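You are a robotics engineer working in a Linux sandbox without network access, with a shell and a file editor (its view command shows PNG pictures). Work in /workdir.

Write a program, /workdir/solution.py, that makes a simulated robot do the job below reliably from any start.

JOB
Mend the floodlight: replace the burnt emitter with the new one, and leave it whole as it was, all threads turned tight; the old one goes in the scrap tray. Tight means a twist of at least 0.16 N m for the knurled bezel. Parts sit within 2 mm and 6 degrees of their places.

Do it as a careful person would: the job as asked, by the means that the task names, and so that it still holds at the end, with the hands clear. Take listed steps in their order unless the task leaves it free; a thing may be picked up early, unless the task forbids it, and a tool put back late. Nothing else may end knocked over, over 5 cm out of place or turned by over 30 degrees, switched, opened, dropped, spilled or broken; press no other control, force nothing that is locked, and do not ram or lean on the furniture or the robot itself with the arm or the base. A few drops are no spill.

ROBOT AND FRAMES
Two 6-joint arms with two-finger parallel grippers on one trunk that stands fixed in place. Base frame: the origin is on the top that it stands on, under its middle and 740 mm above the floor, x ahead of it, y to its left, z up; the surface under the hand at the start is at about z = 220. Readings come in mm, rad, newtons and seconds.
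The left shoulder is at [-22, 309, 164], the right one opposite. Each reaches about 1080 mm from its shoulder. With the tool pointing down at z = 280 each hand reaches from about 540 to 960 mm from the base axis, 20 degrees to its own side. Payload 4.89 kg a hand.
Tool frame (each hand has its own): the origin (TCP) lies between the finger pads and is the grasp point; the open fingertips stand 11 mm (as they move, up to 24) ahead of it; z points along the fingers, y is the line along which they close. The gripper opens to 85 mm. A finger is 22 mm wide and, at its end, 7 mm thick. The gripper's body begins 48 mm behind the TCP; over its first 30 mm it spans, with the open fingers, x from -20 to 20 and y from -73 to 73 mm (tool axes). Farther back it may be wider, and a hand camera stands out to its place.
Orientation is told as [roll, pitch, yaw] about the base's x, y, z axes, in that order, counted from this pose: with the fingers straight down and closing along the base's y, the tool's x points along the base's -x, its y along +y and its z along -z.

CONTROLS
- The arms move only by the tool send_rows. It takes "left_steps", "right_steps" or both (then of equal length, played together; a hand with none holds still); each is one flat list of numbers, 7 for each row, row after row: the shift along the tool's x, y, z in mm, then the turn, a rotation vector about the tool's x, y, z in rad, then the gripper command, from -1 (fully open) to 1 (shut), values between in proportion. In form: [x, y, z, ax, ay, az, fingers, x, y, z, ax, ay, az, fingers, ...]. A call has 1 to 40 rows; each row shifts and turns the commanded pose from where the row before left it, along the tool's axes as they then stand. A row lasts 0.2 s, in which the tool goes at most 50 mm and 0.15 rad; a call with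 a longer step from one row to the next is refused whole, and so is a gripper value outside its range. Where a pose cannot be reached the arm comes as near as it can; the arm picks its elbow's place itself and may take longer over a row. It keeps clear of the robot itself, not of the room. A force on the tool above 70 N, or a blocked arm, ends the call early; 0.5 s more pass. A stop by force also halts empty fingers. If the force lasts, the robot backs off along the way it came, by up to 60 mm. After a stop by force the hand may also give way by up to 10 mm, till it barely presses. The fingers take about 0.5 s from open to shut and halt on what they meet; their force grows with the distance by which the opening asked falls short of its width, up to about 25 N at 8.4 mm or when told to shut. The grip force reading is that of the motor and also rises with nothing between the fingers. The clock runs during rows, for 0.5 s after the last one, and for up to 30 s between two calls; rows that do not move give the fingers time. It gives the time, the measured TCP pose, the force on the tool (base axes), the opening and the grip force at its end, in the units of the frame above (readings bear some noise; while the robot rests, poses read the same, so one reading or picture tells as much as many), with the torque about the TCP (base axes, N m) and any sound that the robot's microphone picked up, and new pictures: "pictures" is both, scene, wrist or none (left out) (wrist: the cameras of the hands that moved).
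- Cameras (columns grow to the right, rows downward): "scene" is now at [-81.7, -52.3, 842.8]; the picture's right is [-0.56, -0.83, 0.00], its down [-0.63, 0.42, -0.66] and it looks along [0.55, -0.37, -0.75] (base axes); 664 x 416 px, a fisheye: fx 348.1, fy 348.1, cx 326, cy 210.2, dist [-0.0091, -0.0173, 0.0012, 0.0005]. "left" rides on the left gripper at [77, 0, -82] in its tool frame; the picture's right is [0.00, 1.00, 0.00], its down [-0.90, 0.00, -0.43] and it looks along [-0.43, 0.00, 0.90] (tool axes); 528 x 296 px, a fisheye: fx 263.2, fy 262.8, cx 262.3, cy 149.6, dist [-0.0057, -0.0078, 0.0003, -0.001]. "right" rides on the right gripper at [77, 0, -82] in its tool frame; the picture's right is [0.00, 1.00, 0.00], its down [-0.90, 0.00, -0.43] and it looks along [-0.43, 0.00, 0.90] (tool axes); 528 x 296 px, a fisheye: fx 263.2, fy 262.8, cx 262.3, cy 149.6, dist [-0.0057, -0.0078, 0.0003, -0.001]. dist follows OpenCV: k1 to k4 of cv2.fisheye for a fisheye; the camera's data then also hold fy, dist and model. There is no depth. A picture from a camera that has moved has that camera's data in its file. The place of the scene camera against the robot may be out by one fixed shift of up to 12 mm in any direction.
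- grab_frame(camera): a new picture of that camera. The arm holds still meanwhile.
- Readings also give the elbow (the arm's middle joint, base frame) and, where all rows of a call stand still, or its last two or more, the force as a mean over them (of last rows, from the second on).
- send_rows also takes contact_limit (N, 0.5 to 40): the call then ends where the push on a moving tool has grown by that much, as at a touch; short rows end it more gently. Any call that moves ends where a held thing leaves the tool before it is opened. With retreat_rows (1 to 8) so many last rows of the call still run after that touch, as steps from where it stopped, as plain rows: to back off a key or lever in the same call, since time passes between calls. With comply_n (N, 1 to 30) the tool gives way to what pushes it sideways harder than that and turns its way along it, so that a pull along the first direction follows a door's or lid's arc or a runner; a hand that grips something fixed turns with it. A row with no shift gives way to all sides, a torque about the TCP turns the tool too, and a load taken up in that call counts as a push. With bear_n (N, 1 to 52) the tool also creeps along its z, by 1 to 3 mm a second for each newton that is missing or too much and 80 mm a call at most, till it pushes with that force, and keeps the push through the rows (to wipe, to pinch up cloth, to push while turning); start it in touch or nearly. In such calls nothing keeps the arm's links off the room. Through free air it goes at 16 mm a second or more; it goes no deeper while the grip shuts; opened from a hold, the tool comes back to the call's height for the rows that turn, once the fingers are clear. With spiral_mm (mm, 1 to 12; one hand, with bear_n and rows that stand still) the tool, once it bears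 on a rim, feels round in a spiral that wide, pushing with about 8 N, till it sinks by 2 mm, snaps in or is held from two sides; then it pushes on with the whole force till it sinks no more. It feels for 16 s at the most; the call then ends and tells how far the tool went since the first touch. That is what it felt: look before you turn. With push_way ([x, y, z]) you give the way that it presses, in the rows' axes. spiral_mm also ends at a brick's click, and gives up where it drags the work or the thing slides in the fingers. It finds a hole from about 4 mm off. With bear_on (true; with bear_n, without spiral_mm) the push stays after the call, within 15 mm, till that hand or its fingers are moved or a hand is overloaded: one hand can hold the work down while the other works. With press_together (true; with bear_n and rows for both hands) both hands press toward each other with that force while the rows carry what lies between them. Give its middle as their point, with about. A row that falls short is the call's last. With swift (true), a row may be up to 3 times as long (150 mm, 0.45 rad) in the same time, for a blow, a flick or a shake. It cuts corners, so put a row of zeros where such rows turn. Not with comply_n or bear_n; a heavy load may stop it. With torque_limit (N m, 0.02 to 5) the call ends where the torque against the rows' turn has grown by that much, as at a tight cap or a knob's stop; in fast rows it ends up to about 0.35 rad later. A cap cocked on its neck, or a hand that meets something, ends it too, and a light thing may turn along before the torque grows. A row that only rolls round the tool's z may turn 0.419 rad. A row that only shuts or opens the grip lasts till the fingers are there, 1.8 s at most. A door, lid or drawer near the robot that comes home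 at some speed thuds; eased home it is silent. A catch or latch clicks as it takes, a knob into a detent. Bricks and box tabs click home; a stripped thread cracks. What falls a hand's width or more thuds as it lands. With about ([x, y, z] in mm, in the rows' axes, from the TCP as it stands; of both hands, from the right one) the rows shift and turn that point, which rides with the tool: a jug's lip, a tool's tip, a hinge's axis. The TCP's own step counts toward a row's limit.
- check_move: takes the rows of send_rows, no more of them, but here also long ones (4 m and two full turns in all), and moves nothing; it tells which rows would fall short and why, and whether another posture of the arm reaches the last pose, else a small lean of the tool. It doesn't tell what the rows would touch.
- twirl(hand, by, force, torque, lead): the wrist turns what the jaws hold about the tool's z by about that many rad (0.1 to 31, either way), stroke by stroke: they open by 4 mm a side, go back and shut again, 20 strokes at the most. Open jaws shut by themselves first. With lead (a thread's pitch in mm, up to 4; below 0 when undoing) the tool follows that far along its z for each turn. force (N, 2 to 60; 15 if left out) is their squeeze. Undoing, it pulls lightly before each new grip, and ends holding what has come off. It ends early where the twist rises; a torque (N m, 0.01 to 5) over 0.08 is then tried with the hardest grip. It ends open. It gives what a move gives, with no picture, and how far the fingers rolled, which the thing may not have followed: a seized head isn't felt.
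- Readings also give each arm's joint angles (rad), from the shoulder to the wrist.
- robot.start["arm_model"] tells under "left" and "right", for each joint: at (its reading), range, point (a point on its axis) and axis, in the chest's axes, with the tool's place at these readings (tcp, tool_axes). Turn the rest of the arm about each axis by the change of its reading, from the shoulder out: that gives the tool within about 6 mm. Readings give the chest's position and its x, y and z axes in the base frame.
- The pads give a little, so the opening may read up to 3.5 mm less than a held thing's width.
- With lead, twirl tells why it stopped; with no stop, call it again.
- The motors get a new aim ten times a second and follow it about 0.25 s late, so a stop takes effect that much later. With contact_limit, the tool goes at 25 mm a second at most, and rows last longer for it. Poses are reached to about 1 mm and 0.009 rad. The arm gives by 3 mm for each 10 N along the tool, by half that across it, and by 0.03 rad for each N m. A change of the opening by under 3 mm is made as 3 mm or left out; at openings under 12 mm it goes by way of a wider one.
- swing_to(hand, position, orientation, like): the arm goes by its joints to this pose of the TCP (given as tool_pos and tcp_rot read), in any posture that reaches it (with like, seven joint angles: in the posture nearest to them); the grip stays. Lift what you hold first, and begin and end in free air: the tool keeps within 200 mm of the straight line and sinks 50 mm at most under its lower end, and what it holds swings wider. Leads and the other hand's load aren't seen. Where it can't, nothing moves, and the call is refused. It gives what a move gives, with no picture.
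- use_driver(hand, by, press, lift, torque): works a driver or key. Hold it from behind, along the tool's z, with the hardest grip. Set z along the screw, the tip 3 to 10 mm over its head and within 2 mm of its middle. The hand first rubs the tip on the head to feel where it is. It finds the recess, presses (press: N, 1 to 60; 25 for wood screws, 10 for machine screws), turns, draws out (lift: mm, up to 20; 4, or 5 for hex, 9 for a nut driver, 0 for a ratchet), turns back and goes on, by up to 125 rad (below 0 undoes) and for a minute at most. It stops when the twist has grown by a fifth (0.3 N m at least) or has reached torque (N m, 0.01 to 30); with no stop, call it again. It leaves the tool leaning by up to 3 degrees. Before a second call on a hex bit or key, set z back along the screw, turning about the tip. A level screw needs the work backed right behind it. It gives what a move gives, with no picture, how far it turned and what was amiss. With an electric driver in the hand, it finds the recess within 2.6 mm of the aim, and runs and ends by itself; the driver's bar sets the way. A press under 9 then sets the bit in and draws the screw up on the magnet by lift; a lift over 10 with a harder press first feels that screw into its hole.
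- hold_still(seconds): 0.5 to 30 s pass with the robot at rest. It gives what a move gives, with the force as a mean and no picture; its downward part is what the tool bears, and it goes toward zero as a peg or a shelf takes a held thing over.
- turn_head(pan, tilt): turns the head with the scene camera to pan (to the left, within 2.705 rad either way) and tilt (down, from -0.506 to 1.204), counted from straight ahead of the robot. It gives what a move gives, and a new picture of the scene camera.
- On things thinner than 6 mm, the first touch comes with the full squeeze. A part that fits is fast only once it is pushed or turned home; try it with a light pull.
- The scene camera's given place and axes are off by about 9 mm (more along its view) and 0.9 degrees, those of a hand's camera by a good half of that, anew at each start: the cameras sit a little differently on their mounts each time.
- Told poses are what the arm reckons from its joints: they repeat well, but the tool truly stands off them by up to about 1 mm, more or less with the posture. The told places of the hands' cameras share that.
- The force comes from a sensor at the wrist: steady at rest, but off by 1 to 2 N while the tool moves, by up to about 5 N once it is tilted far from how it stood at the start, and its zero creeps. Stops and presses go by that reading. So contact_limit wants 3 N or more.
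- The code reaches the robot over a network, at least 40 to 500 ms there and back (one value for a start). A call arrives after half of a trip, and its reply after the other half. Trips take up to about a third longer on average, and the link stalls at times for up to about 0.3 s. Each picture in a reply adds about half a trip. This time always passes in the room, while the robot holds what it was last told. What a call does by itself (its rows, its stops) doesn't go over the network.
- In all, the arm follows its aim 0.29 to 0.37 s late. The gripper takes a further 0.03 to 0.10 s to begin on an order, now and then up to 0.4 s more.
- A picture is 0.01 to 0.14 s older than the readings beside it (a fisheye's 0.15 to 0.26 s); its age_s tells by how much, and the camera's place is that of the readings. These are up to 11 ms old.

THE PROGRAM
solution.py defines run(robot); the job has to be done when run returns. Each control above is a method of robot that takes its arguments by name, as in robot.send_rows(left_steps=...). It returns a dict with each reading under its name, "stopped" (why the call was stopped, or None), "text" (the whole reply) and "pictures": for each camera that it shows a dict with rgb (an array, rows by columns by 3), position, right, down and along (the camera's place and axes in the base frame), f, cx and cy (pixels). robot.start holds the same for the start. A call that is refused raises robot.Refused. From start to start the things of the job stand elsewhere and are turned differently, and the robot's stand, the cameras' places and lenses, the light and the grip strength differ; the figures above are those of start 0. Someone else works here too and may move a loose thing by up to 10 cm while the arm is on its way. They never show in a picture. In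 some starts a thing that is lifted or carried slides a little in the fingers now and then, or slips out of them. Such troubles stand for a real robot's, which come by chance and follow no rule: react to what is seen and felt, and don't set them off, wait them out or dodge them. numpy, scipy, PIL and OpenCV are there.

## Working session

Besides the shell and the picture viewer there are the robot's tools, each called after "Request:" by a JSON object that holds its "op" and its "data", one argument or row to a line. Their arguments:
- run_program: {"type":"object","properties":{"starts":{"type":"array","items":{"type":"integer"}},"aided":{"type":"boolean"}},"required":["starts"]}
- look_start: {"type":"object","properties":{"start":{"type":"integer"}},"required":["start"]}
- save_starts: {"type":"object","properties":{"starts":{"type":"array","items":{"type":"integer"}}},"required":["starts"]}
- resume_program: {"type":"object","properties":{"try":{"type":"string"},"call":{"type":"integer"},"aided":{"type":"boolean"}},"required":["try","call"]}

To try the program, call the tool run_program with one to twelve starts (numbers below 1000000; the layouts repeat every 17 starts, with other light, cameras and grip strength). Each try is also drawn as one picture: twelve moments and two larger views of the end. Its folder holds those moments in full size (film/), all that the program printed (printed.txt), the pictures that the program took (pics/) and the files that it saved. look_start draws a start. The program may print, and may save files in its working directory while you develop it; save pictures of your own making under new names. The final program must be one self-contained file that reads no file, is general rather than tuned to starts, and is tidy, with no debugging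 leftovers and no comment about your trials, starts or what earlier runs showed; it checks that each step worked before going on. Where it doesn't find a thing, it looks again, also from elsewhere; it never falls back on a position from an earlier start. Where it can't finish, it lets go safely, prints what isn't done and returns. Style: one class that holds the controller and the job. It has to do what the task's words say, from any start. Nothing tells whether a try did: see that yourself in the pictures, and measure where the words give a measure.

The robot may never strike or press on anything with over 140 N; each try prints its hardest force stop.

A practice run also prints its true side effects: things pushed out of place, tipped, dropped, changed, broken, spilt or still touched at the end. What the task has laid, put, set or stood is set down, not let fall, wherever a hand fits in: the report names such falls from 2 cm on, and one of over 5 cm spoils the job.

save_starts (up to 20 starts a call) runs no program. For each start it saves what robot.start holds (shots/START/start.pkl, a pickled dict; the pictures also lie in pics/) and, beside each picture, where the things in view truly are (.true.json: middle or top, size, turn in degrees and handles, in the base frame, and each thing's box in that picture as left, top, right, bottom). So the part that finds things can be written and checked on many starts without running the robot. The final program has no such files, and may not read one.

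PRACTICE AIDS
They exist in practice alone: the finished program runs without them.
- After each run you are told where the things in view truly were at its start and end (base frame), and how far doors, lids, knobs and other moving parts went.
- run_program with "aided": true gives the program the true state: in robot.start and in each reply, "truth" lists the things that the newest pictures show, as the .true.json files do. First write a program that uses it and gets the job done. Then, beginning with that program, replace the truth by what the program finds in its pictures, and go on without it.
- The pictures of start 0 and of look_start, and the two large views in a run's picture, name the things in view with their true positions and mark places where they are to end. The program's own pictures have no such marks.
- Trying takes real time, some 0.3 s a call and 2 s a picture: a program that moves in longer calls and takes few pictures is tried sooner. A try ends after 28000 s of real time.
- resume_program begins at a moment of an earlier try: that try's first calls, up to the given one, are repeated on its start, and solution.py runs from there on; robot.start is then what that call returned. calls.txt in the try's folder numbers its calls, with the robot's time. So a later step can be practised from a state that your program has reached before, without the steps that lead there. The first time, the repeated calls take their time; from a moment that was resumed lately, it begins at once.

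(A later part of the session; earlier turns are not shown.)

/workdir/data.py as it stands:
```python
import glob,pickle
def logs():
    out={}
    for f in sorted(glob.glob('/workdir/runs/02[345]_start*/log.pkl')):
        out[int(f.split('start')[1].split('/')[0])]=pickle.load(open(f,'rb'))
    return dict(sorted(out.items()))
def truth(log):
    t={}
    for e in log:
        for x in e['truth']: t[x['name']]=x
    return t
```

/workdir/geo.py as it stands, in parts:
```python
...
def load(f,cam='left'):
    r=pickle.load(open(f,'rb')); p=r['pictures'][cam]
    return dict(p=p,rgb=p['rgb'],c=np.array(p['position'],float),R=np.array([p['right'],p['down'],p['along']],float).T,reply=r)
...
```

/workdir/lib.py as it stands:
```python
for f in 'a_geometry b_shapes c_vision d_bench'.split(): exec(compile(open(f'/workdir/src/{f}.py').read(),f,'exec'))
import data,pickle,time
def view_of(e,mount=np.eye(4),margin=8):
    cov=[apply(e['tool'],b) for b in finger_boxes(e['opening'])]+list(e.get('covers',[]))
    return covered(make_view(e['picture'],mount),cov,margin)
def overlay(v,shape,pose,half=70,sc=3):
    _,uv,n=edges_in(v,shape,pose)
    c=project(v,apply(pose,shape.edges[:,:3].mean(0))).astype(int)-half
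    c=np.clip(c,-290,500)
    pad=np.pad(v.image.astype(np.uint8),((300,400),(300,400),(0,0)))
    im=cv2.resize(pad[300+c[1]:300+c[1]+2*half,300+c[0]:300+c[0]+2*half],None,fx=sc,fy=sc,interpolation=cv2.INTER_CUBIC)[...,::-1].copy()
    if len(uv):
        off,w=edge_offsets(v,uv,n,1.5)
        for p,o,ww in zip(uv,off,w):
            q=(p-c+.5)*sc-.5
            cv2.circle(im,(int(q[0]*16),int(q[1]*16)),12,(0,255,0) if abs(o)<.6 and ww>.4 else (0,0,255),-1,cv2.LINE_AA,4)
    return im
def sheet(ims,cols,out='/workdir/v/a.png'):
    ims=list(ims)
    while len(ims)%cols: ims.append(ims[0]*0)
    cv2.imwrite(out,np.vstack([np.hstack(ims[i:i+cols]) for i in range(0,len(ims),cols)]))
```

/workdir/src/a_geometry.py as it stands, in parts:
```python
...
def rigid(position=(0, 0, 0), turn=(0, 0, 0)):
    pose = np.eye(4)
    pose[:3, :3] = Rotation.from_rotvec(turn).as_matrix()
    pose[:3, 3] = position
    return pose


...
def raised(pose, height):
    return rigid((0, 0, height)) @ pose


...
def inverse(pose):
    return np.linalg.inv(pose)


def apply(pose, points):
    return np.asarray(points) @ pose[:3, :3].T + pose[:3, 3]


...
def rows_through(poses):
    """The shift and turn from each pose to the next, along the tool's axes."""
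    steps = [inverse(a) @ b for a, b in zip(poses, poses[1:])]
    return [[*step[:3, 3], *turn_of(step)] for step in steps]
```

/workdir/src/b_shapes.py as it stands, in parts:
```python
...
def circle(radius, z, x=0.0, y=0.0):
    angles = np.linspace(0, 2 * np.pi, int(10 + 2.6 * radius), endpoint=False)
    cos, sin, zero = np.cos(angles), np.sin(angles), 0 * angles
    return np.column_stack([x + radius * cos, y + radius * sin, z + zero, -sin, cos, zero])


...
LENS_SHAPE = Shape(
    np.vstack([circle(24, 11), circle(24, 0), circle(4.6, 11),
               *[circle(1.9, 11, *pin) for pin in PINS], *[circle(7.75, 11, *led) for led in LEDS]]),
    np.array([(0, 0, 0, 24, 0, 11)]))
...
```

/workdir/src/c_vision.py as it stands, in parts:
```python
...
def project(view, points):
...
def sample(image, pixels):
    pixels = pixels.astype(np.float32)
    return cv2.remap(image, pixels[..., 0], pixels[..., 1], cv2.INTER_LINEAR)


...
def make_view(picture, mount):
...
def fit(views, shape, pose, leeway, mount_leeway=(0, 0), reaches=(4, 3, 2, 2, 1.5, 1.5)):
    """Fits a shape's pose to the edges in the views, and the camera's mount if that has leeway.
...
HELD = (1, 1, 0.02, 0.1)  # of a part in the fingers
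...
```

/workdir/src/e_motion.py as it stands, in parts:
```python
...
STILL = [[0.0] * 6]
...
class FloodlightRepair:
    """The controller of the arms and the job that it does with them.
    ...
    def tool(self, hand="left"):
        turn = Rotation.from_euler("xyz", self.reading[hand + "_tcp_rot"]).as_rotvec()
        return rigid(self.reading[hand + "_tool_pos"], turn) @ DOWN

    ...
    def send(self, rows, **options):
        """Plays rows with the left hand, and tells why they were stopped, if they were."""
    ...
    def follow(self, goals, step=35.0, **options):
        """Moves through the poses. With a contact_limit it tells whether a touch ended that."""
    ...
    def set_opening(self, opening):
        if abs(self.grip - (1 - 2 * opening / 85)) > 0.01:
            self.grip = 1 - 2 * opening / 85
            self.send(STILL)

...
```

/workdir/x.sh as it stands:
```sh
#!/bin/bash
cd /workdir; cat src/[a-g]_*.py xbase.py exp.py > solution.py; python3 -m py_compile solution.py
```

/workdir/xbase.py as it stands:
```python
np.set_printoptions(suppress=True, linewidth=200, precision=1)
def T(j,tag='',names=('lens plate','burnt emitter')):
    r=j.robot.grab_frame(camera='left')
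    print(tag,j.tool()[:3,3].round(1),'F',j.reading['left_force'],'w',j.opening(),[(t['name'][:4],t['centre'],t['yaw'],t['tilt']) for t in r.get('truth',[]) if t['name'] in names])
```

```bash
cd /workdir && cat > exp.py <<'E'
def run(robot):
    j=FloodlightRepair(robot); j.grip=1-2*62/85
    t0=j.tool()
    for dz,w in ((0,45.5),(0,44),(0,42),(0,0),(5,0),(6,0),(4,0),(5,0),(2,45.5),(2,44),(2,42),(7,0),(0,45.5),(0,44),(5,44)):
        j.follow([raised(t0,dz)],step=2); j.set_opening(w); j.send(2*STILL); gf=j.reading['left_grip_force']
        t1=j.tool()
        j.follow([raised(t1,4)],step=2); T(j,f'dz {dz} w {w} gf {gf}')
        j.follow([t1],step=2); j.set_opening(62); j.send(2*STILL)
E
./x.sh
```

```text
(no output)
```

Request:
{"op": "resume_program", "data": {
  "try": "030_start14",
  "call": 135,
  "aided": true
}}

```text
start 14: the program ran to its end; ended at 367 s after 119 calls; force stops 0; side effects: none; picture: runs/032_start14/film.png
truly, at the start (base frame, mm): floodlight housing middle [199.0, -193.0, 39.0], turned -71.0 degrees; emitter middle [168.0, -101.0, 8.0], turned -15.0 degrees; lens plate middle [199.0, -193.0, 78.0], turned -71.0 degrees; knurled bezel middle [199.0, -193.0, 72.0], turned -71.0 degrees; burnt emitter middle [199.0, -193.0, 77.0], turned -71.0 degrees; flood scrap top [268.0, -406.0, 4.0], turned -61.0 degrees; leaflet middle [467.0, -206.0, 133.0], turned -91.0 degrees; ribbed block middle [248.0, -30.0, 8.0], turned -90.0 degrees; leaflet middle [487.0, 290.0, 133.0], turned -90.0 degrees; top tool cabinet drawer middle [251.0, -900.0, 132.0], slid to 0.0 (shut 0.0, open 375.0)
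truly, at the end (base frame, mm): floodlight housing middle [198.0, -199.0, 39.0], turned -72.0 degrees; emitter middle [168.0, -101.0, 8.0], turned -15.0 degrees; lens plate middle [199.0, -199.0, 78.0], turned -73.0 degrees; knurled bezel middle [295.0, -263.0, 16.0], turned -48.0 degrees; burnt emitter middle [198.0, -199.0, 77.0], turned -73.0 degrees; flood scrap top [268.0, -406.0, 4.0], turned -61.0 degrees; ribbed block middle [248.0, -30.0, 8.0], turned -90.0 degrees; ribbed block middle [138.0, -30.0, 8.0], turned -90.0 degrees; white keypad middle [28.0, -105.0, 8.0], turned -89.0 degrees; scrap tray middle [268.0, -406.0, 14.0], turned -61.0 degrees; leaflet middle [467.0, -206.0, 133.0], turned -91.0 degrees
truly, parts that move: top tool cabinet drawer slides from 0 (shut) to 375 (open) mm: 0 at the start, 0 to 0 on the way, 0 at the end
dz 0 w 45.5 gf 8.2 [ 196.9 -199.3   98.7] F [0.0, -0.1, -0.3] w 47.5 [('lens', [198.0, -200.0, 81.0], -71.0, 0), ('burn', [198.0, -199.0, 77.0], -71.0, 0)]
dz 0 w 44 gf 13.0 [ 196.9 -199.5   98.6] F [-0.2, 0.0, -1.1] w 47.5 [('lens', [198.0, -200.0, 81.0], -72.0, 0), ('burn', [198.0, -199.0, 76.0], -71.0, 0)]
dz 0 w 42 gf 21.3 [ 196.9 -199.1   98.2] F [-0.2, -0.1, -0.7] w 47.5 [('lens', [198.0, -200.0, 81.0], -72.0, 0), ('burn', [198.0, -199.0, 76.0], -71.0, 0)]
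dz 0 w 0 gf 28.0 [ 196.9 -199.4   99. ] F [0.0, -0.1, -1.0] w 47.5 [('lens', [198.0, -200.0, 81.0], -72.0, 0), ('burn', [198.0, -199.0, 76.0], -72.0, 0)]
dz 5 w 0 gf 27.8 [ 196.9 -199.4  103.6] F [-1.0, 0.0, -0.7] w 47.5 [('lens', [198.0, -200.0, 81.0], -72.0, 0), ('burn', [198.0, -200.0, 77.0], -72.0, 0)]
dz 6 w 0 gf 27.2 [ 196.9 -199.2  104.5] F [-0.5, 0.0, -1.0] w 47.5 [('lens', [198.0, -200.0, 81.0], -72.0, 0), ('burn', [198.0, -200.0, 77.0], -72.0, 0)]
dz 4 w 0 gf 27.9 [ 197.  -198.9  102.8] F [-0.2, 0.1, -0.6] w 47.5 [('lens', [198.0, -199.0, 82.0], -73.0, 0), ('burn', [198.0, -200.0, 76.0], -72.0, 0)]
dz 5 w 0 gf 27.6 [ 197.1 -198.8  103.8] F [0.1, -0.3, -0.5] w 47.5 [('lens', [198.0, -199.0, 81.0], -73.0, 0), ('burn', [198.0, -200.0, 76.0], -72.0, 0)]
dz 2 w 45.5 gf 4.6 [ 196.  -198.9  100.6] F [-0.4, 0.3, -0.7] w 47.5 [('lens', [198.0, -199.0, 81.0], -73.0, 0), ('burn', [198.0, -200.0, 76.0], -72.0, 0)]
dz 2 w 44 gf 13.1 [ 197.  -199.2  101. ] F [-0.4, 0.5, -0.8] w 47.5 [('lens', [198.0, -199.0, 82.0], -73.0, 0), ('burn', [198.0, -200.0, 76.0], -72.0, 0)]
dz 2 w 42 gf 21.5 [ 197.  -200.1  100.9] F [-0.6, 0.2, -0.8] w 47.5 [('lens', [198.0, -200.0, 82.0], -73.0, 0), ('burn', [198.0, -201.0, 76.0], -72.0, 0)]
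dz 7 w 0 gf 28.1 [ 196.6 -199.1  105.8] F [-0.5, 0.3, -0.2] w 47.5 [('lens', [198.0, -199.0, 81.0], -73.0, 0), ('burn', [198.0, -200.0, 77.0], -72.0, 0)]
dz 0 w 45.5 gf 5.9 [ 196.6 -199.2   99. ] F [-0.6, 0.0, -0.4] w 47.5 [('lens', [198.0, -200.0, 81.0], -73.0, 0), ('burn', [198.0, -200.0, 76.0], -72.0, 0)]
dz 0 w 44 gf 12.5 [ 196.4 -199.4   99.2] F [-0.4, -0.2, -0.4] w 47.5 [('lens', [198.0, -200.0, 81.0], -73.0, 0), ('burn', [198.0, -200.0, 76.0], -72.0, 0)]
dz 5 w 44 gf 13.3 [ 197.1 -198.6  103.9] F [-0.3, -0.8, -1.1] w 47.5 [('lens', [198.0, -199.0, 81.0], -73.0, 0), ('burn', [198.0, -199.0, 80.0], -73.0, 0)]
```

```bash
cd /workdir && cat > exp.py <<'E'
def state(j):
    r=j.robot.grab_frame(camera='left'); t={x['name']:x for x in r['truth']}
    return t['lens plate']['centre'][2]-t['burnt emitter']['centre'][2], t['lens plate']['yaw'], t['burnt emitter']['yaw'], t['floodlight housing']['yaw']
def run(robot):
    j=FloodlightRepair(robot); j.grip=1-2*62/85
    t0=j.tool(); rng=np.random.default_rng(1)
    for k in range(12):
        if k: j.follow([t0@rigid((0,rng.uniform(-1,1),-rng.uniform(0,3)))],step=2)
        j.set_opening(0)
        t1=j.tool()
        j.follow([raised(t1,6.3)],step=2); s=state(j); print(k,'lifted',s)
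        if s[0]<3:
            t2=j.tool()
            for a in (0.06,-0.06,0.11,-0.11):
                j.follow([t2@rigid(turn=(0,0,a))]); s=state(j); print('    twist',a,s,j.reading['left_wrist_torque'])
                if s[0]>3: break
            j.follow([t2])
        j.follow([t1],step=1,contact_limit=4); j.set_opening(62); j.send(2*STILL)
E
./x.sh
```

```text
(no output)
```

Request:
{"op": "resume_program", "data": {
  "try": "030_start14",
  "call": 135,
  "aided": true
}}

```text
start 14: the program ran to its end; ended at 346 s after 92 calls; force stops 0; side effects: none; picture: runs/033_start14/film.png
truly, at the start (base frame, mm): floodlight housing middle [199.0, -193.0, 39.0], turned -71.0 degrees; emitter middle [168.0, -101.0, 8.0], turned -15.0 degrees; lens plate middle [199.0, -193.0, 78.0], turned -71.0 degrees; knurled bezel middle [199.0, -193.0, 72.0], turned -71.0 degrees; burnt emitter middle [199.0, -193.0, 77.0], turned -71.0 degrees; flood scrap top [268.0, -406.0, 4.0], turned -61.0 degrees; leaflet middle [467.0, -206.0, 133.0], turned -91.0 degrees; ribbed block middle [248.0, -30.0, 8.0], turned -90.0 degrees; leaflet middle [487.0, 290.0, 133.0], turned -90.0 degrees; top tool cabinet drawer middle [251.0, -900.0, 132.0], slid to 0.0 (shut 0.0, open 375.0)
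truly, at the end (base frame, mm): floodlight housing middle [199.0, -200.0, 39.0], turned -71.0 degrees; emitter middle [168.0, -101.0, 8.0], turned -15.0 degrees; lens plate middle [199.0, -201.0, 78.0], turned -71.0 degrees; knurled bezel middle [295.0, -263.0, 16.0], turned -48.0 degrees; burnt emitter middle [199.0, -201.0, 77.0], turned -72.0 degrees; flood scrap top [268.0, -406.0, 4.0], turned -61.0 degrees; ribbed block middle [248.0, -30.0, 8.0], turned -90.0 degrees; ribbed block middle [138.0, -30.0, 8.0], turned -90.0 degrees; white keypad middle [28.0, -105.0, 8.0], turned -89.0 degrees; scrap tray middle [268.0, -406.0, 14.0], turned -61.0 degrees; leaflet middle [467.0, -206.0, 133.0], turned -91.0 degrees
truly, parts that move: top tool cabinet drawer slides from 0 (shut) to 375 (open) mm: 0 at the start, 0 to 0 on the way, 0 at the end
0 lifted (1.0, -71.0, -71.0, -71.0)
    twist 0.06 (1.0, -74.0, -74.0, -72.0) [-0.09, -0.01, 0.02]
    twist -0.06 (1.0, -68.0, -68.0, -71.0) [-0.02, -0.03, -0.11]
    twist 0.11 (1.0, -77.0, -77.0, -75.0) [0.02, -0.04, 0.04]
    twist -0.11 (1.0, -65.0, -65.0, -68.0) [-0.02, -0.07, -0.09]
1 lifted (7.0, -70.0, -72.0, -70.0)
2 lifted (7.0, -70.0, -72.0, -70.0)
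3 lifted (7.0, -71.0, -71.0, -70.0)
4 lifted (8.0, -71.0, -72.0, -70.0)
5 lifted (7.0, -71.0, -72.0, -70.0)
6 lifted (8.0, -71.0, -72.0, -70.0)
7 lifted (8.0, -71.0, -72.0, -70.0)
8 lifted (8.0, -71.0, -72.0, -70.0)
9 lifted (7.0, -71.0, -73.0, -70.0)
10 lifted (6.0, -71.0, -73.0, -71.0)
11 lifted (8.0, -71.0, -72.0, -71.0)
```

```bash
cd /workdir && cat > exp_head.py <<'E'
def state(j):
    r=j.robot.grab_frame(camera='left'); t={x['name']:x for x in r['truth']}
    return t['lens plate']['centre'][2]-t['burnt emitter']['centre'][2], t['lens plate']['yaw'], t['burnt emitter']['yaw'], t['floodlight housing']['yaw'], t['burnt emitter']['centre'], j.reading['left_force']
def lift(j,tag,w=0):
    j.set_opening(w); j.t1=j.tool(); j.follow([raised(j.t1,6.3)],step=2); s=state(j); print(tag,s); return s[0]>3
def back(j):
    j.follow([j.t1],step=1,contact_limit=4); j.set_opening(62); j.send(2*STILL)
def run(robot):
    j=FloodlightRepair(robot); j.grip=1-2*62/85
    t0=j.tool(); lift(j,'first'); t2=j.tool()
    go(j,t0,t2)
E
cat exp_head.py - > exp.py <<'E'
def go(j,t0,t2):
    for d in ((1.5,0),(-1.5,0),(0,1.5),(0,-1.5)):
        j.follow([t2@rigid((*d,0))]); s=state(j); print('wiggle',d,s)
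        if s[0]>3: return
    j.follow([t2])
    for k in range(3):
        j.send([[0,0,-1.5,0,0,0],[0,0,0,0,0,0],[0,0,3,0,0,0],[0,0,-1.5,0,0,0]]); s=state(j); print('jerk',s)
        if s[0]>3: return
    for a in ((0.06,0),(-0.06,0),(0,0.06),(0,-0.06)):
        j.follow([t2@rigid((0,0,20))@rigid(turn=(*a,0))@rigid((0,0,-20))]); s=state(j); print('rock',a,s)
        if s[0]>3: return
E
./x.sh
```

```text
(no output)
```

Request:
{"op": "resume_program", "data": {
  "try": "030_start14",
  "call": 135,
  "aided": true
}}

```text
start 14: the program ran to its end; ended at 240 s after 26 calls; force stops 0; side effects: flood lenses is still touched; picture: runs/034_start14/film.png
truly, at the start (base frame, mm): floodlight housing middle [199.0, -193.0, 39.0], turned -71.0 degrees; emitter middle [168.0, -101.0, 8.0], turned -15.0 degrees; lens plate middle [199.0, -193.0, 78.0], turned -71.0 degrees; knurled bezel middle [199.0, -193.0, 72.0], turned -71.0 degrees; burnt emitter middle [199.0, -193.0, 77.0], turned -71.0 degrees; flood scrap top [268.0, -406.0, 4.0], turned -61.0 degrees; leaflet middle [467.0, -206.0, 133.0], turned -91.0 degrees; ribbed block middle [248.0, -30.0, 8.0], turned -90.0 degrees; leaflet middle [487.0, 290.0, 133.0], turned -90.0 degrees; top tool cabinet drawer middle [251.0, -900.0, 132.0], slid to 0.0 (shut 0.0, open 375.0)
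truly, at the end (base frame, mm): floodlight housing middle [198.0, -199.0, 39.0], turned -71.0 degrees; emitter middle [168.0, -101.0, 8.0], turned -15.0 degrees; lens plate middle [198.0, -199.0, 83.0], turned -72.0 degrees; knurled bezel middle [295.0, -263.0, 16.0], turned -48.0 degrees; burnt emitter middle [199.0, -199.0, 82.0], turned -72.0 degrees; flood scrap top [268.0, -406.0, 4.0], turned -61.0 degrees; ribbed block middle [248.0, -30.0, 8.0], turned -90.0 degrees; ribbed block middle [138.0, -30.0, 8.0], turned -90.0 degrees; white keypad middle [28.0, -105.0, 8.0], turned -89.0 degrees; scrap tray middle [268.0, -406.0, 14.0], turned -61.0 degrees; leaflet middle [467.0, -206.0, 133.0], turned -91.0 degrees
truly, parts that move: top tool cabinet drawer slides from 0 (shut) to 375 (open) mm: 0 at the start, 0 to 0 on the way, 0 at the end
first (1.0, -71.0, -71.0, -71.0, [198.0, -199.0, 82.0], [0.0, 0.1, -0.8])
wiggle (1.5, 0) (1.0, -71.0, -71.0, -71.0, [199.0, -200.0, 82.0], [-1.2, -0.1, -0.7])
wiggle (-1.5, 0) (1.0, -71.0, -71.0, -71.0, [197.0, -199.0, 83.0], [0.6, -0.6, -1.1])
wiggle (0, 1.5) (1.0, -71.0, -71.0, -71.0, [198.0, -200.0, 82.0], [0.1, 0.0, -1.0])
wiggle (0, -1.5) (0.0, -71.0, -71.0, -71.0, [198.0, -199.0, 82.0], [0.1, -0.1, -0.7])
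jerk (0.0, -71.0, -71.0, -71.0, [198.0, -199.0, 83.0], [0.0, 0.0, -0.8])
jerk (1.0, -71.0, -71.0, -71.0, [198.0, -199.0, 82.0], [-0.3, 0.2, -0.5])
jerk (1.0, -71.0, -71.0, -71.0, [198.0, -199.0, 82.0], [-0.2, 0.1, -0.6])
rock (0.06, 0) (1.0, -71.0, -71.0, -71.0, [197.0, -199.0, 82.0], [0.7, -1.0, -0.3])
rock (-0.06, 0) (1.0, -71.0, -71.0, -71.0, [198.0, -200.0, 82.0], [-0.3, -0.1, -0.4])
rock (0, 0.06) (1.0, -72.0, -72.0, -71.0, [197.0, -200.0, 82.0], [0.0, 0.3, -0.5])
rock (0, -0.06) (1.0, -72.0, -72.0, -71.0, [199.0, -199.0, 82.0], [-0.7, -0.4, -0.7])
```

```bash
cd /workdir && cat exp_head.py - > exp.py <<'E'
def go(j,t0,t2):
    for w in (45.5,45.5,44):
        back(j); j.follow([t0],step=2)
        if lift(j,f'light {w}',w): return
    for a in (1.57,0.7,-0.7):
        back(j); j.follow([t0@rigid(turn=(0,0,a))],step=2)
        if lift(j,f'yaw {a}'): return
E
./x.sh
```

```text
(no output)
```

Request:
{"op": "resume_program", "data": {
  "try": "030_start14",
  "call": 135,
  "aided": true
}}

```text
start 14: the program ran to its end; ended at 299 s after 46 calls; force stops 0; side effects: flood lenses is still touched; picture: runs/035_start14/film.png
truly, at the start (base frame, mm): floodlight housing middle [199.0, -193.0, 39.0], turned -71.0 degrees; emitter middle [168.0, -101.0, 8.0], turned -15.0 degrees; lens plate middle [199.0, -193.0, 78.0], turned -71.0 degrees; knurled bezel middle [199.0, -193.0, 72.0], turned -71.0 degrees; burnt emitter middle [199.0, -193.0, 77.0], turned -71.0 degrees; flood scrap top [268.0, -406.0, 4.0], turned -61.0 degrees; leaflet middle [467.0, -206.0, 133.0], turned -91.0 degrees; ribbed block middle [248.0, -30.0, 8.0], turned -90.0 degrees; leaflet middle [487.0, 290.0, 133.0], turned -90.0 degrees; top tool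 cabinet drawer middle [251.0, -900.0, 132.0], slid to 0.0 (shut 0.0, open 375.0)
truly, at the end (base frame, mm): floodlight housing middle [198.0, -199.0, 39.0], turned -71.0 degrees; emitter middle [168.0, -101.0, 8.0], turned -15.0 degrees; lens plate middle [198.0, -200.0, 84.0], turned -71.0 degrees; knurled bezel middle [295.0, -263.0, 16.0], turned -48.0 degrees; burnt emitter middle [198.0, -200.0, 83.0], turned -71.0 degrees; flood scrap top [268.0, -406.0, 4.0], turned -61.0 degrees; ribbed block middle [248.0, -30.0, 8.0], turned -90.0 degrees; ribbed block middle [138.0, -30.0, 8.0], turned -90.0 degrees; white keypad middle [28.0, -105.0, 8.0], turned -89.0 degrees; scrap tray middle [268.0, -406.0, 14.0], turned -61.0 degrees; leaflet middle [467.0, -206.0, 133.0], turned -91.0 degrees
truly, parts that move: top tool cabinet drawer slides from 0 (shut) to 375 (open) mm: 0 at the start, 0 to 0 on the way, 0 at the end
first (1.0, -71.0, -71.0, -71.0, [198.0, -199.0, 82.0], [0.0, 0.1, -0.8])
light 45.5 (1.0, -71.0, -71.0, -71.0, [198.0, -199.0, 83.0], [-0.4, 0.2, -1.0])
light 45.5 (1.0, -72.0, -72.0, -71.0, [198.0, -200.0, 83.0], [-0.3, -0.1, -1.0])
light 44 (1.0, -72.0, -72.0, -71.0, [198.0, -199.0, 82.0], [-0.3, -0.2, -1.1])
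yaw 1.57 (1.0, -71.0, -71.0, -71.0, [198.0, -199.0, 83.0], [-0.1, -0.3, -0.9])
yaw 0.7 (1.0, -71.0, -71.0, -71.0, [198.0, -199.0, 83.0], [0.0, -0.5, -1.0])
yaw -0.7 (1.0, -71.0, -71.0, -71.0, [198.0, -200.0, 83.0], [0.1, -0.3, -0.6])
```

```bash
cd /workdir && cat exp_head.py - > exp.py <<'E'
def go(j,t0,t2):
    for f in (8,15,25,15,15,8,8,25,25,15):
        j.follow([j.t1],step=1,contact_limit=4); j.send(6*STILL,bear_n=f); print('   pressed',j.reading['left_force'],j.tool()[2,3],j.reading['text'].count('click'))
        j.follow([j.t1],step=1)
        j.set_opening(62); j.send(2*STILL); j.follow([t0],step=2)
        lift(j,f'press {f}')
E
./x.sh
```

```text
(no output)
```

Request:
{"op": "resume_program", "data": {
  "try": "030_start14",
  "call": 135,
  "aided": true
}}

```text
start 14: the program crashed; ended at 245 s after 18 calls; force stops 0; side effects: none; picture: runs/036_start14/film.png
truly, at the start (base frame, mm): floodlight housing middle [199.0, -193.0, 39.0], turned -71.0 degrees; emitter middle [168.0, -101.0, 8.0], turned -15.0 degrees; lens plate middle [199.0, -193.0, 78.0], turned -71.0 degrees; knurled bezel middle [199.0, -193.0, 72.0], turned -71.0 degrees; burnt emitter middle [199.0, -193.0, 77.0], turned -71.0 degrees; flood scrap top [268.0, -406.0, 4.0], turned -61.0 degrees; leaflet middle [467.0, -206.0, 133.0], turned -91.0 degrees; ribbed block middle [248.0, -30.0, 8.0], turned -90.0 degrees; leaflet middle [487.0, 290.0, 133.0], turned -90.0 degrees; top tool cabinet drawer middle [251.0, -900.0, 132.0], slid to 0.0 (shut 0.0, open 375.0)
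truly, at the end (base frame, mm): floodlight housing middle [198.0, -200.0, 39.0], turned -71.0 degrees; emitter middle [168.0, -101.0, 8.0], turned -15.0 degrees; lens plate middle [198.0, -199.0, 78.0], turned -71.0 degrees; knurled bezel middle [295.0, -263.0, 16.0], turned -48.0 degrees; burnt emitter middle [198.0, -199.0, 77.0], turned -71.0 degrees; flood scrap top [268.0, -406.0, 4.0], turned -61.0 degrees; ribbed block middle [248.0, -30.0, 8.0], turned -90.0 degrees; ribbed block middle [138.0, -30.0, 8.0], turned -90.0 degrees; white keypad middle [28.0, -105.0, 8.0], turned -89.0 degrees; scrap tray middle [268.0, -406.0, 14.0], turned -61.0 degrees; leaflet middle [467.0, -206.0, 133.0], turned -91.0 degrees
truly, parts that move: top tool cabinet drawer slides from 0 (shut) to 375 (open) mm: 0 at the start, 0 to 0 on the way, 0 at the end
first (1.0, -71.0, -71.0, -71.0, [198.0, -199.0, 82.0], [0.0, 0.1, -0.8])
   pressed [-1.0, 2.2, 6.8] 95.4 0
press 8 (0.0, -71.0, -71.0, -71.0, [198.0, -199.0, 83.0], [-0.4, 0.1, -1.3])
   pressed [-1.9, 4.3, 16.4] 91.5 0
Traceback (most recent call last):
  File "solution.py", line 1227, in run
    go(j,t0,t2)
    ~~^^^^^^^^^
  File "solution.py", line 1232, in go
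    j.set_opening(62); j.send(2*STILL); j.follow([t0],step=2)
                                        ~~~~~~~~^^^^^^^^^^^^^
  File "solution.py", line 625, in follow
    raise RuntimeError("the arm fell short of a pose")
RuntimeError: the arm fell short of a pose
```

```bash
cd /workdir && cat exp_head.py - > exp.py <<'E'
def go(j,t0,t2):
    for d in (3,4,5,3,4,5,3,4,2,2):
        j.follow([j.t1],step=1,contact_limit=4); j.send([[0,0,d/3,0,0,0]]*3+3*STILL); print('   pressed',j.reading['left_force'],j.tool()[2,3],j.reading['text'].count('click'))
        j.send([[0,0,-d/3,0,0,0]]*3+2*STILL)
        j.set_opening(62); j.send(2*STILL); j.follow([t0],step=2); j.follow([t0],step=2)
        lift(j,f'press {d}')
E
./x.sh
```

```text
(no output)
```

Request:
{"op": "resume_program", "data": {
  "try": "030_start14",
  "call": 135,
  "aided": true
}}

```text
start 14: the program ran to its end; ended at 375 s after 103 calls; force stops 0; side effects: flood lenses is still touched; picture: runs/037_start14/film.png
truly, at the start (base frame, mm): floodlight housing middle [199.0, -193.0, 39.0], turned -71.0 degrees; emitter middle [168.0, -101.0, 8.0], turned -15.0 degrees; lens plate middle [199.0, -193.0, 78.0], turned -71.0 degrees; knurled bezel middle [199.0, -193.0, 72.0], turned -71.0 degrees; burnt emitter middle [199.0, -193.0, 77.0], turned -71.0 degrees; flood scrap top [268.0, -406.0, 4.0], turned -61.0 degrees; leaflet middle [467.0, -206.0, 133.0], turned -91.0 degrees; ribbed block middle [248.0, -30.0, 8.0], turned -90.0 degrees; leaflet middle [487.0, 290.0, 133.0], turned -90.0 degrees; top tool cabinet drawer middle [251.0, -900.0, 132.0], slid to 0.0 (shut 0.0, open 375.0)
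truly, at the end (base frame, mm): floodlight housing middle [198.0, -200.0, 39.0], turned -71.0 degrees; emitter middle [168.0, -101.0, 8.0], turned -15.0 degrees; lens plate middle [198.0, -200.0, 84.0], turned -71.0 degrees; knurled bezel middle [295.0, -263.0, 16.0], turned -48.0 degrees; burnt emitter middle [199.0, -200.0, 76.0], turned -72.0 degrees; flood scrap top [268.0, -406.0, 4.0], turned -61.0 degrees; ribbed block middle [248.0, -30.0, 8.0], turned -90.0 degrees; ribbed block middle [138.0, -30.0, 8.0], turned -90.0 degrees; white keypad middle [28.0, -105.0, 8.0], turned -89.0 degrees; scrap tray middle [268.0, -406.0, 14.0], turned -61.0 degrees; leaflet middle [467.0, -206.0, 133.0], turned -91.0 degrees
truly, parts that move: top tool cabinet drawer slides from 0 (shut) to 375 (open) mm: 0 at the start, 0 to 0 on the way, 0 at the end
first (1.0, -71.0, -71.0, -71.0, [198.0, -199.0, 82.0], [0.0, 0.1, -0.8])
   pressed [-0.4, 1.2, 4.0] 95.5 0
press 3 (1.0, -72.0, -72.0, -71.0, [198.0, -199.0, 82.0], [-0.1, -0.1, -0.8])
   pressed [-1.4, 2.7, 9.3] 95.2 0
press 4 (8.0, -72.0, -72.0, -71.0, [198.0, -199.0, 76.0], [-0.1, -0.2, -0.9])
   pressed [-1.7, 2.6, 11.8] 95.0 0
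press 5 (7.0, -73.0, -72.0, -71.0, [199.0, -200.0, 76.0], [-0.5, 0.3, -0.4])
   pressed [-1.1, 1.9, 7.3] 96.0 0
press 3 (8.0, -73.0, -72.0, -71.0, [199.0, -200.0, 76.0], [-0.3, -0.1, -1.0])
   pressed [-1.5, 2.3, 9.2] 95.1 0
press 4 (7.0, -72.0, -72.0, -71.0, [198.0, -199.0, 77.0], [-0.8, -0.3, -1.0])
   pressed [-2.0, 2.7, 11.6] 95.0 0
press 5 (7.0, -71.0, -72.0, -71.0, [198.0, -199.0, 77.0], [-0.1, 0.0, -0.8])
   pressed [-1.2, 1.8, 7.1] 94.8 0
press 3 (8.0, -71.0, -72.0, -71.0, [198.0, -199.0, 76.0], [-0.3, -0.2, -0.9])
   pressed [-1.9, -1.0, 9.3] 95.7 0
press 4 (8.0, -71.0, -72.0, -71.0, [198.0, -199.0, 76.0], [-0.7, 0.1, -0.6])
   pressed [-1.0, 1.1, 5.2] 94.8 0
press 2 (8.0, -71.0, -72.0, -71.0, [199.0, -200.0, 76.0], [-0.2, -0.4, -0.9])
   pressed [-0.6, 0.3, 5.3] 95.3 0
press 2 (8.0, -71.0, -72.0, -71.0, [199.0, -200.0, 76.0], [-0.5, -0.3, -1.0])
```

```bash
cd /workdir && cat exp_head.py - > exp.py <<'E'
def go(j,t0,t2):
    t2=raised(j.t1,5.8)
    for a in (0.1,-0.1,0.14,-0.14):
        j.follow([t2]); t3=t2@rigid(turn=(0,0,a))
        j.send(rows_through([j.tool(),t3])+3*[[0,0,-0.7,0,0,0.02*np.sign(a)]]+2*STILL)
        s=state(j); print('twist-pull',a,s,j.tool()[2,3],j.reading['left_wrist_torque'])
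        if s[0]>3: return
        j.follow([raised(t2,2)])
E
./x.sh
```

```text
(no output)
```

Request:
{"op": "resume_program", "data": {
  "try": "030_start14",
  "call": 135,
  "aided": true
}}

```text
start 14: the program ran to its end; ended at 241 s after 19 calls; force stops 0; side effects: flood lenses is still touched; picture: runs/038_start14/film.png
truly, at the start (base frame, mm): floodlight housing middle [199.0, -193.0, 39.0], turned -71.0 degrees; emitter middle [168.0, -101.0, 8.0], turned -15.0 degrees; lens plate middle [199.0, -193.0, 78.0], turned -71.0 degrees; knurled bezel middle [199.0, -193.0, 72.0], turned -71.0 degrees; burnt emitter middle [199.0, -193.0, 77.0], turned -71.0 degrees; flood scrap top [268.0, -406.0, 4.0], turned -61.0 degrees; leaflet middle [467.0, -206.0, 133.0], turned -91.0 degrees; ribbed block middle [248.0, -30.0, 8.0], turned -90.0 degrees; leaflet middle [487.0, 290.0, 133.0], turned -90.0 degrees; top tool cabinet drawer middle [251.0, -900.0, 132.0], slid to 0.0 (shut 0.0, open 375.0)
truly, at the end (base frame, mm): floodlight housing middle [198.0, -199.0, 39.0], turned -68.0 degrees; emitter middle [168.0, -101.0, 8.0], turned -15.0 degrees; lens plate middle [198.0, -199.0, 85.0], turned -71.0 degrees; knurled bezel middle [295.0, -263.0, 16.0], turned -48.0 degrees; burnt emitter middle [198.0, -199.0, 84.0], turned -71.0 degrees; flood scrap top [268.0, -406.0, 4.0], turned -61.0 degrees; ribbed block middle [248.0, -30.0, 8.0], turned -90.0 degrees; ribbed block middle [138.0, -30.0, 8.0], turned -90.0 degrees; white keypad middle [28.0, -105.0, 8.0], turned -89.0 degrees; scrap tray middle [268.0, -406.0, 14.0], turned -61.0 degrees; leaflet middle [467.0, -206.0, 133.0], turned -91.0 degrees
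truly, parts that move: top tool cabinet drawer slides from 0 (shut) to 375 (open) mm: 0 at the start, 0 to 0 on the way, 0 at the end
first (1.0, -71.0, -71.0, -71.0, [198.0, -199.0, 82.0], [-0.3, 0.0, -0.9])
twist-pull 0.1 (1.0, -80.0, -80.0, -77.0, [198.0, -199.0, 85.0], [-0.1, 0.0, -1.1]) 103.6 [-0.01, -0.05, -0.05]
twist-pull -0.1 (1.0, -62.0, -62.0, -65.0, [198.0, -198.0, 82.0], [0.2, -0.1, -1.1]) 101.1 [0.03, -0.05, -0.05]
twist-pull 0.14 (1.0, -83.0, -83.0, -80.0, [198.0, -199.0, 82.0], [-0.5, 0.3, -1.4]) 100.5 [-0.01, -0.07, 0.01]
twist-pull -0.14 (1.0, -60.0, -60.0, -62.0, [198.0, -199.0, 83.0], [0.4, -0.1, -1.0]) 101.9 [0.0, 0.02, -0.06]
```

```bash
cd /workdir && cat exp_head.py - > exp.py <<'E'
def lift(j,tag,w=0):
    j.set_opening(w); j.t1=j.tool(); j.follow([raised(j.t1,4)],step=2); j.s=state(j); return j.s[0]>2.5
def go(j,t0,t2):
    rng=np.random.default_rng(5); free=False; out=''
    for k in range(70):
        j.follow([j.t1],step=1.5,contact_limit=4)
        if not free:
            j.send([[0,0,5/3,0,0,0]]*3+2*STILL); out+=f"p{j.reading['left_force'][2]:.0f}"
            j.send([[0,0,-5/3,0,0,0]]*3+STILL)
        j.set_opening(62)
        h=j.s[4]
        j.follow([t0@rigid((0,rng.uniform(-.6,.6),-rng.uniform(0,3)),(0,0,rng.uniform(-.3,.3)))],step=4)
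        free=lift(j,'',0); out+=('.' if free else 'C')+f"{j.s[1]-j.s[2]:.0f} "
    print(out)
E
./x.sh
```

```text
(no output)
```

Request:
{"op": "resume_program", "data": {
  "try": "030_start14",
  "call": 135,
  "aided": true
}}

```text
start 14: the program ran to its end; ended at 906 s after 483 calls; force stops 0; side effects: flood lenses is still touched; picture: runs/039_start14/film.png
truly, at the start (base frame, mm): floodlight housing middle [199.0, -193.0, 39.0], turned -71.0 degrees; emitter middle [168.0, -101.0, 8.0], turned -15.0 degrees; lens plate middle [199.0, -193.0, 78.0], turned -71.0 degrees; knurled bezel middle [199.0, -193.0, 72.0], turned -71.0 degrees; burnt emitter middle [199.0, -193.0, 77.0], turned -71.0 degrees; flood scrap top [268.0, -406.0, 4.0], turned -61.0 degrees; leaflet middle [467.0, -206.0, 133.0], turned -91.0 degrees; ribbed block middle [248.0, -30.0, 8.0], turned -90.0 degrees; leaflet middle [487.0, 290.0, 133.0], turned -90.0 degrees; top tool cabinet drawer middle [251.0, -900.0, 132.0], slid to 0.0 (shut 0.0, open 375.0)
truly, at the end (base frame, mm): floodlight housing middle [197.0, -199.0, 39.0], turned -71.0 degrees; emitter middle [168.0, -101.0, 8.0], turned -15.0 degrees; lens plate middle [196.0, -199.0, 81.0], turned -71.0 degrees; knurled bezel middle [295.0, -263.0, 16.0], turned -48.0 degrees; burnt emitter middle [197.0, -199.0, 76.0], turned -71.0 degrees; flood scrap top [268.0, -406.0, 4.0], turned -61.0 degrees; ribbed block middle [248.0, -30.0, 8.0], turned -90.0 degrees; ribbed block middle [138.0, -30.0, 8.0], turned -90.0 degrees; white keypad middle [28.0, -105.0, 8.0], turned -89.0 degrees; scrap tray middle [268.0, -406.0, 14.0], turned -61.0 degrees; leaflet middle [467.0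, -206.0, 133.0], turned -91.0 degrees
truly, parts that move: top tool cabinet drawer slides from 0 (shut) to 375 (open) mm: 0 at the start, 0 to 0 on the way, 0 at the end
p12C0 p11C0 p12C0 p9.-1 .-1 .-1 .0 .0 .0 .-1 .0 .0 .0 .0 .1 .1 .1 .1 .0 .0 .0 .0 .0 C0 p12C0 p11C0 p11C0 p12C0 p9C0 p12C0 p11C0 p11C0 p12C0 p9C0 p9C0 p9C0 p12C0 p11.0 .0 .0 C0 p12C0 p8C0 p11C0 p12C0 p11C0 p12.-1 .0 .0 .0 .0 .0 C0 p11C0 p11.0 .0 .0 .0 C0 p11C0 p11.0 .0 .0 .0 C0 p11C0 p12.0 .-1 .0 .0
```

```bash
cd /workdir && cat exp_head.py - > exp.py <<'E'
def lift(j,tag,w=0):
    j.set_opening(w); j.t1=j.tool(); j.follow([raised(j.t1,4)],step=2); j.s=state(j); return j.s[0]>2.5
def go(j,t0,t2):
    rng=np.random.default_rng(7); free=False; out=''; n=0
    for k in range(80):
        off=rng.uniform(-.6,.6); w=0
        if free:
            mode='dt'[k%2]
            if mode=='d': j.follow([raised(j.t1,1.2)],step=1.5)
            else: j.follow([j.t1],step=1.5,contact_limit=4)
            out+=mode
        else:
            j.follow([j.t1],step=1.5,contact_limit=4)
            mode='TO'[n%2]; n+=1; out+=mode
            if mode=='T':
                j.send([[0,0,5/3,0,0,0]]*3+STILL+[[0,0,0,0,0,.035]]*2+[[0,0,0,0,0,-.035]]*4+[[0,0,0,0,0,.035]]*2+STILL+[[0,0,-5/3,0,0,0]]*3+STILL)
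            else: off=3*(-1)**(n//2)
        j.set_opening(62)
        j.follow([t0@rigid((0,off,-rng.uniform(0,3)),(0,0,rng.uniform(-.3,.3)))],step=4)
        free=lift(j,'',w); out+=('.' if free else 'C')+f"{j.s[1]-j.s[2]:.0f} "
    print(out)
E
./x.sh
```

```text
(no output)
```

Request:
{"op": "resume_program", "data": {
  "try": "030_start14",
  "call": 135,
  "aided": true
}}

```text
start 14: the program ran to its end; ended at 957 s after 501 calls; force stops 0; side effects: flood lenses is still touched; picture: runs/040_start14/film.png
truly, at the start (base frame, mm): floodlight housing middle [199.0, -193.0, 39.0], turned -71.0 degrees; emitter middle [168.0, -101.0, 8.0], turned -15.0 degrees; lens plate middle [199.0, -193.0, 78.0], turned -71.0 degrees; knurled bezel middle [199.0, -193.0, 72.0], turned -71.0 degrees; burnt emitter middle [199.0, -193.0, 77.0], turned -71.0 degrees; flood scrap top [268.0, -406.0, 4.0], turned -61.0 degrees; leaflet middle [467.0, -206.0, 133.0], turned -91.0 degrees; ribbed block middle [248.0, -30.0, 8.0], turned -90.0 degrees; leaflet middle [487.0, 290.0, 133.0], turned -90.0 degrees; top tool cabinet drawer middle [251.0, -900.0, 132.0], slid to 0.0 (shut 0.0, open 375.0)
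truly, at the end (base frame, mm): floodlight housing middle [199.0, -200.0, 39.0], turned -62.0 degrees; emitter middle [168.0, -101.0, 8.0], turned -15.0 degrees; lens plate middle [199.0, -200.0, 81.0], turned -62.0 degrees; knurled bezel middle [295.0, -263.0, 16.0], turned -48.0 degrees; burnt emitter middle [199.0, -200.0, 80.0], turned -62.0 degrees; flood scrap top [268.0, -406.0, 4.0], turned -61.0 degrees; ribbed block middle [248.0, -30.0, 8.0], turned -90.0 degrees; ribbed block middle [138.0, -30.0, 8.0], turned -90.0 degrees; white keypad middle [28.0, -105.0, 8.0], turned -89.0 degrees; scrap tray middle [268.0, -406.0, 14.0], turned -61.0 degrees; leaflet middle [467.0, -206.0, 133.0], turned -91.0 degrees
truly, parts that move: top tool cabinet drawer slides from 0 (shut) to 375 (open) mm: 0 at the start, 0 to 0 on the way, 0 at the end
TC0 OC0 T.1 t.1 d.2 t.1 dC0 OC0 TC0 OC0 TC0 O.0 d.-1 t.0 dC0 T.0 d.0 t.1 d.0 t.1 d.1 t.1 d.1 t.1 d.2 t.1 d.0 t.0 d.0 t.0 dC0 OC0 T.0 tC0 OC0 T.0 dC0 O.0 d.0 tC0 TC0 O.0 d.0 tC0 TC0 OC0 T.1 t.1 d.0 t.0 d.0 t.0 d.0 t.0 d.0 t.1 d.1 t.0 d.0 t.1 dC0 OC0 TC0 OC0 TC0 OC0 TC0 OC0 TC0 OC0 TC0 OC0 TC0 OC0 T.0 t.0 d.0 tC0 OC0 TC0
```

```bash
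cd /workdir && cat > exp.py <<'E'
def state(j):
    r=j.robot.grab_frame(camera='left'); t={x['name']:x for x in r['truth']}
    return t['lens plate']['centre'][2]-t['burnt emitter']['centre'][2], t['lens plate']['yaw'], t['burnt emitter']['yaw'], t['floodlight housing']['yaw'], t['burnt emitter']['centre'], j.reading['left_force']
def run(robot):
    j=FloodlightRepair(robot); j.grip=1-2*62/85
    t0=j.tool(); rng=np.random.default_rng(7); out=''
    for k in range(40):
        j.follow([t0@rigid((0,1.5*(-1)**k,-rng.uniform(0,2)))],step=4)
        j.set_opening(0); t1=j.tool(); j.follow([raised(t1,4)],step=2); s=state(j)
        out+=('.' if s[0]>2.5 else 'C')+f"{s[1]-s[2]:.0f} "
        j.follow([raised(t1,1)],step=1.5); j.set_opening(62)
    print(out)
E
./x.sh
```

```text
(no output)
```

Request:
{"op": "resume_program", "data": {
  "try": "030_start14",
  "call": 135,
  "aided": true
}}

```text
start 14: the program ran to its end; ended at 535 s after 240 calls; force stops 0; side effects: none; picture: runs/041_start14/film.png
truly, at the start (base frame, mm): floodlight housing middle [199.0, -193.0, 39.0], turned -71.0 degrees; emitter middle [168.0, -101.0, 8.0], turned -15.0 degrees; lens plate middle [199.0, -193.0, 78.0], turned -71.0 degrees; knurled bezel middle [199.0, -193.0, 72.0], turned -71.0 degrees; burnt emitter middle [199.0, -193.0, 77.0], turned -71.0 degrees; flood scrap top [268.0, -406.0, 4.0], turned -61.0 degrees; leaflet middle [467.0, -206.0, 133.0], turned -91.0 degrees; ribbed block middle [248.0, -30.0, 8.0], turned -90.0 degrees; leaflet middle [487.0, 290.0, 133.0], turned -90.0 degrees; top tool cabinet drawer middle [251.0, -900.0, 132.0], slid to 0.0 (shut 0.0, open 375.0)
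truly, at the end (base frame, mm): floodlight housing middle [201.0, -200.0, 39.0], turned -75.0 degrees; emitter middle [168.0, -101.0, 8.0], turned -15.0 degrees; lens plate middle [201.0, -199.0, 78.0], turned -75.0 degrees; knurled bezel middle [295.0, -263.0, 16.0], turned -48.0 degrees; burnt emitter middle [200.0, -199.0, 77.0], turned -75.0 degrees; flood scrap top [268.0, -406.0, 4.0], turned -61.0 degrees; ribbed block middle [248.0, -30.0, 8.0], turned -90.0 degrees; ribbed block middle [138.0, -30.0, 8.0], turned -90.0 degrees; white keypad middle [28.0, -105.0, 8.0], turned -89.0 degrees; scrap tray middle [268.0, -406.0, 14.0], turned -61.0 degrees; leaflet middle [467.0, -206.0, 133.0], turned -91.0 degrees
truly, parts that move: top tool cabinet drawer slides from 0 (shut) to 375 (open) mm: 0 at the start, 0 to 0 on the way, 0 at the end
.0 .-1 .1 .-1 .0 .0 .-1 .0 .0 .0 .-1 .0 .0 C0 C0 C0 C0 C0 .0 .0 .0 C0 .0 .-1 .-1 .-1 .0 .0 .0 .0 .-1 .-1 .0 C0 C0 C0 C0 .0 .0 .0
```

```bash
cd /workdir && cat > t8.py <<'E'
from lib import *
import glob
for f in sorted(glob.glob('runs/*/log.pkl')):
    if int(f[5:8])<28: continue
    L=pickle.load(open(f,'rb')); E=[e for e in L if 'free_lens' in e['tag']]
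    out=[]
    for a,b in zip(E[::2],E[1::2]):
        va,vb=(make_view(e['picture'],e['mount']) for e in (a,b))
        lens=a['tool']@a['hold']
        l1=fit([va],LENS_SHAPE,lens,HELD)[0]; l2=fit([vb],LENS_SHAPE,b['tool']@inverse(a['tool'])@l1,HELD)[0]
        cap=np.vstack([circle(r,11.5)[:,:3] for r in (0.8,1.8,2.6)])
        c1,c2=(sample(v.image,project(v,apply(l,cap))[None])[0] for v,l in ((va,l1),(vb,l2)))
        t={x['name']:x['centre'][2] for x in b['truth']}
        d=np.log((c1+4)/(c2+4))
        out.append(f"{'free' if t and t['lens plate']-t['burnt emitter']>3 else 'CLING' if t else '?'} {c1.mean(0).round()} {c2.mean(0).round()} g{d[:,1].mean():.2f} rms{np.sqrt((d[:,1]**2).mean()):.2f}")
    print(f); print('\n'.join(out))
E
python3 t8.py
```

```text
Traceback (most recent call last):
  File "/workdir/t8.py", line 13, in <module>
    t={x['name']:x['centre'][2] for x in b['truth']}
                 ~^^^^^^^^^^
KeyError: 'centre'
```

```bash
cd /workdir && sed -i "s/for x in b\['truth'\]}/for x in b['truth'] if 'centre' in x}/" t8.py && python3 t8.py
```

```text
runs/028_start11/log.pkl
free [31. 33. 21.] [4. 4. 3.] g1.53 rms1.55
runs/030_start10/log.pkl
CLING [42. 56. 39.] [40. 54. 37.] g0.04 rms0.05
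CLING [40. 54. 37.] [40. 54. 37.] g0.01 rms0.02
CLING [43. 57. 40.] [41. 55. 38.] g0.05 rms0.05
CLING [40. 53. 37.] [41. 53. 37.] g0.00 rms0.02
runs/030_start14/log.pkl
CLING [26. 44. 29.] [23. 41. 27.] g0.08 rms0.09
CLING [23. 41. 26.] [22. 37. 24.] g0.09 rms0.09
CLING [25. 43. 28.] [23. 41. 26.] g0.06 rms0.07
CLING [28. 47. 31.] [27. 46. 30.] g0.02 rms0.04
runs/030_start3/log.pkl
CLING [19. 26. 13.] [22. 30. 16.] g-0.11 rms0.13
CLING [20. 27. 15.] [22. 29. 16.] g-0.07 rms0.10
CLING [17. 24. 12.] [22. 28. 16.] g-0.16 rms0.18
CLING [20. 25. 13.] [24. 31. 17.] g-0.17 rms0.18
runs/030_start6/log.pkl
free [107. 117. 110.] [86. 87. 86.] g0.31 rms0.37
```

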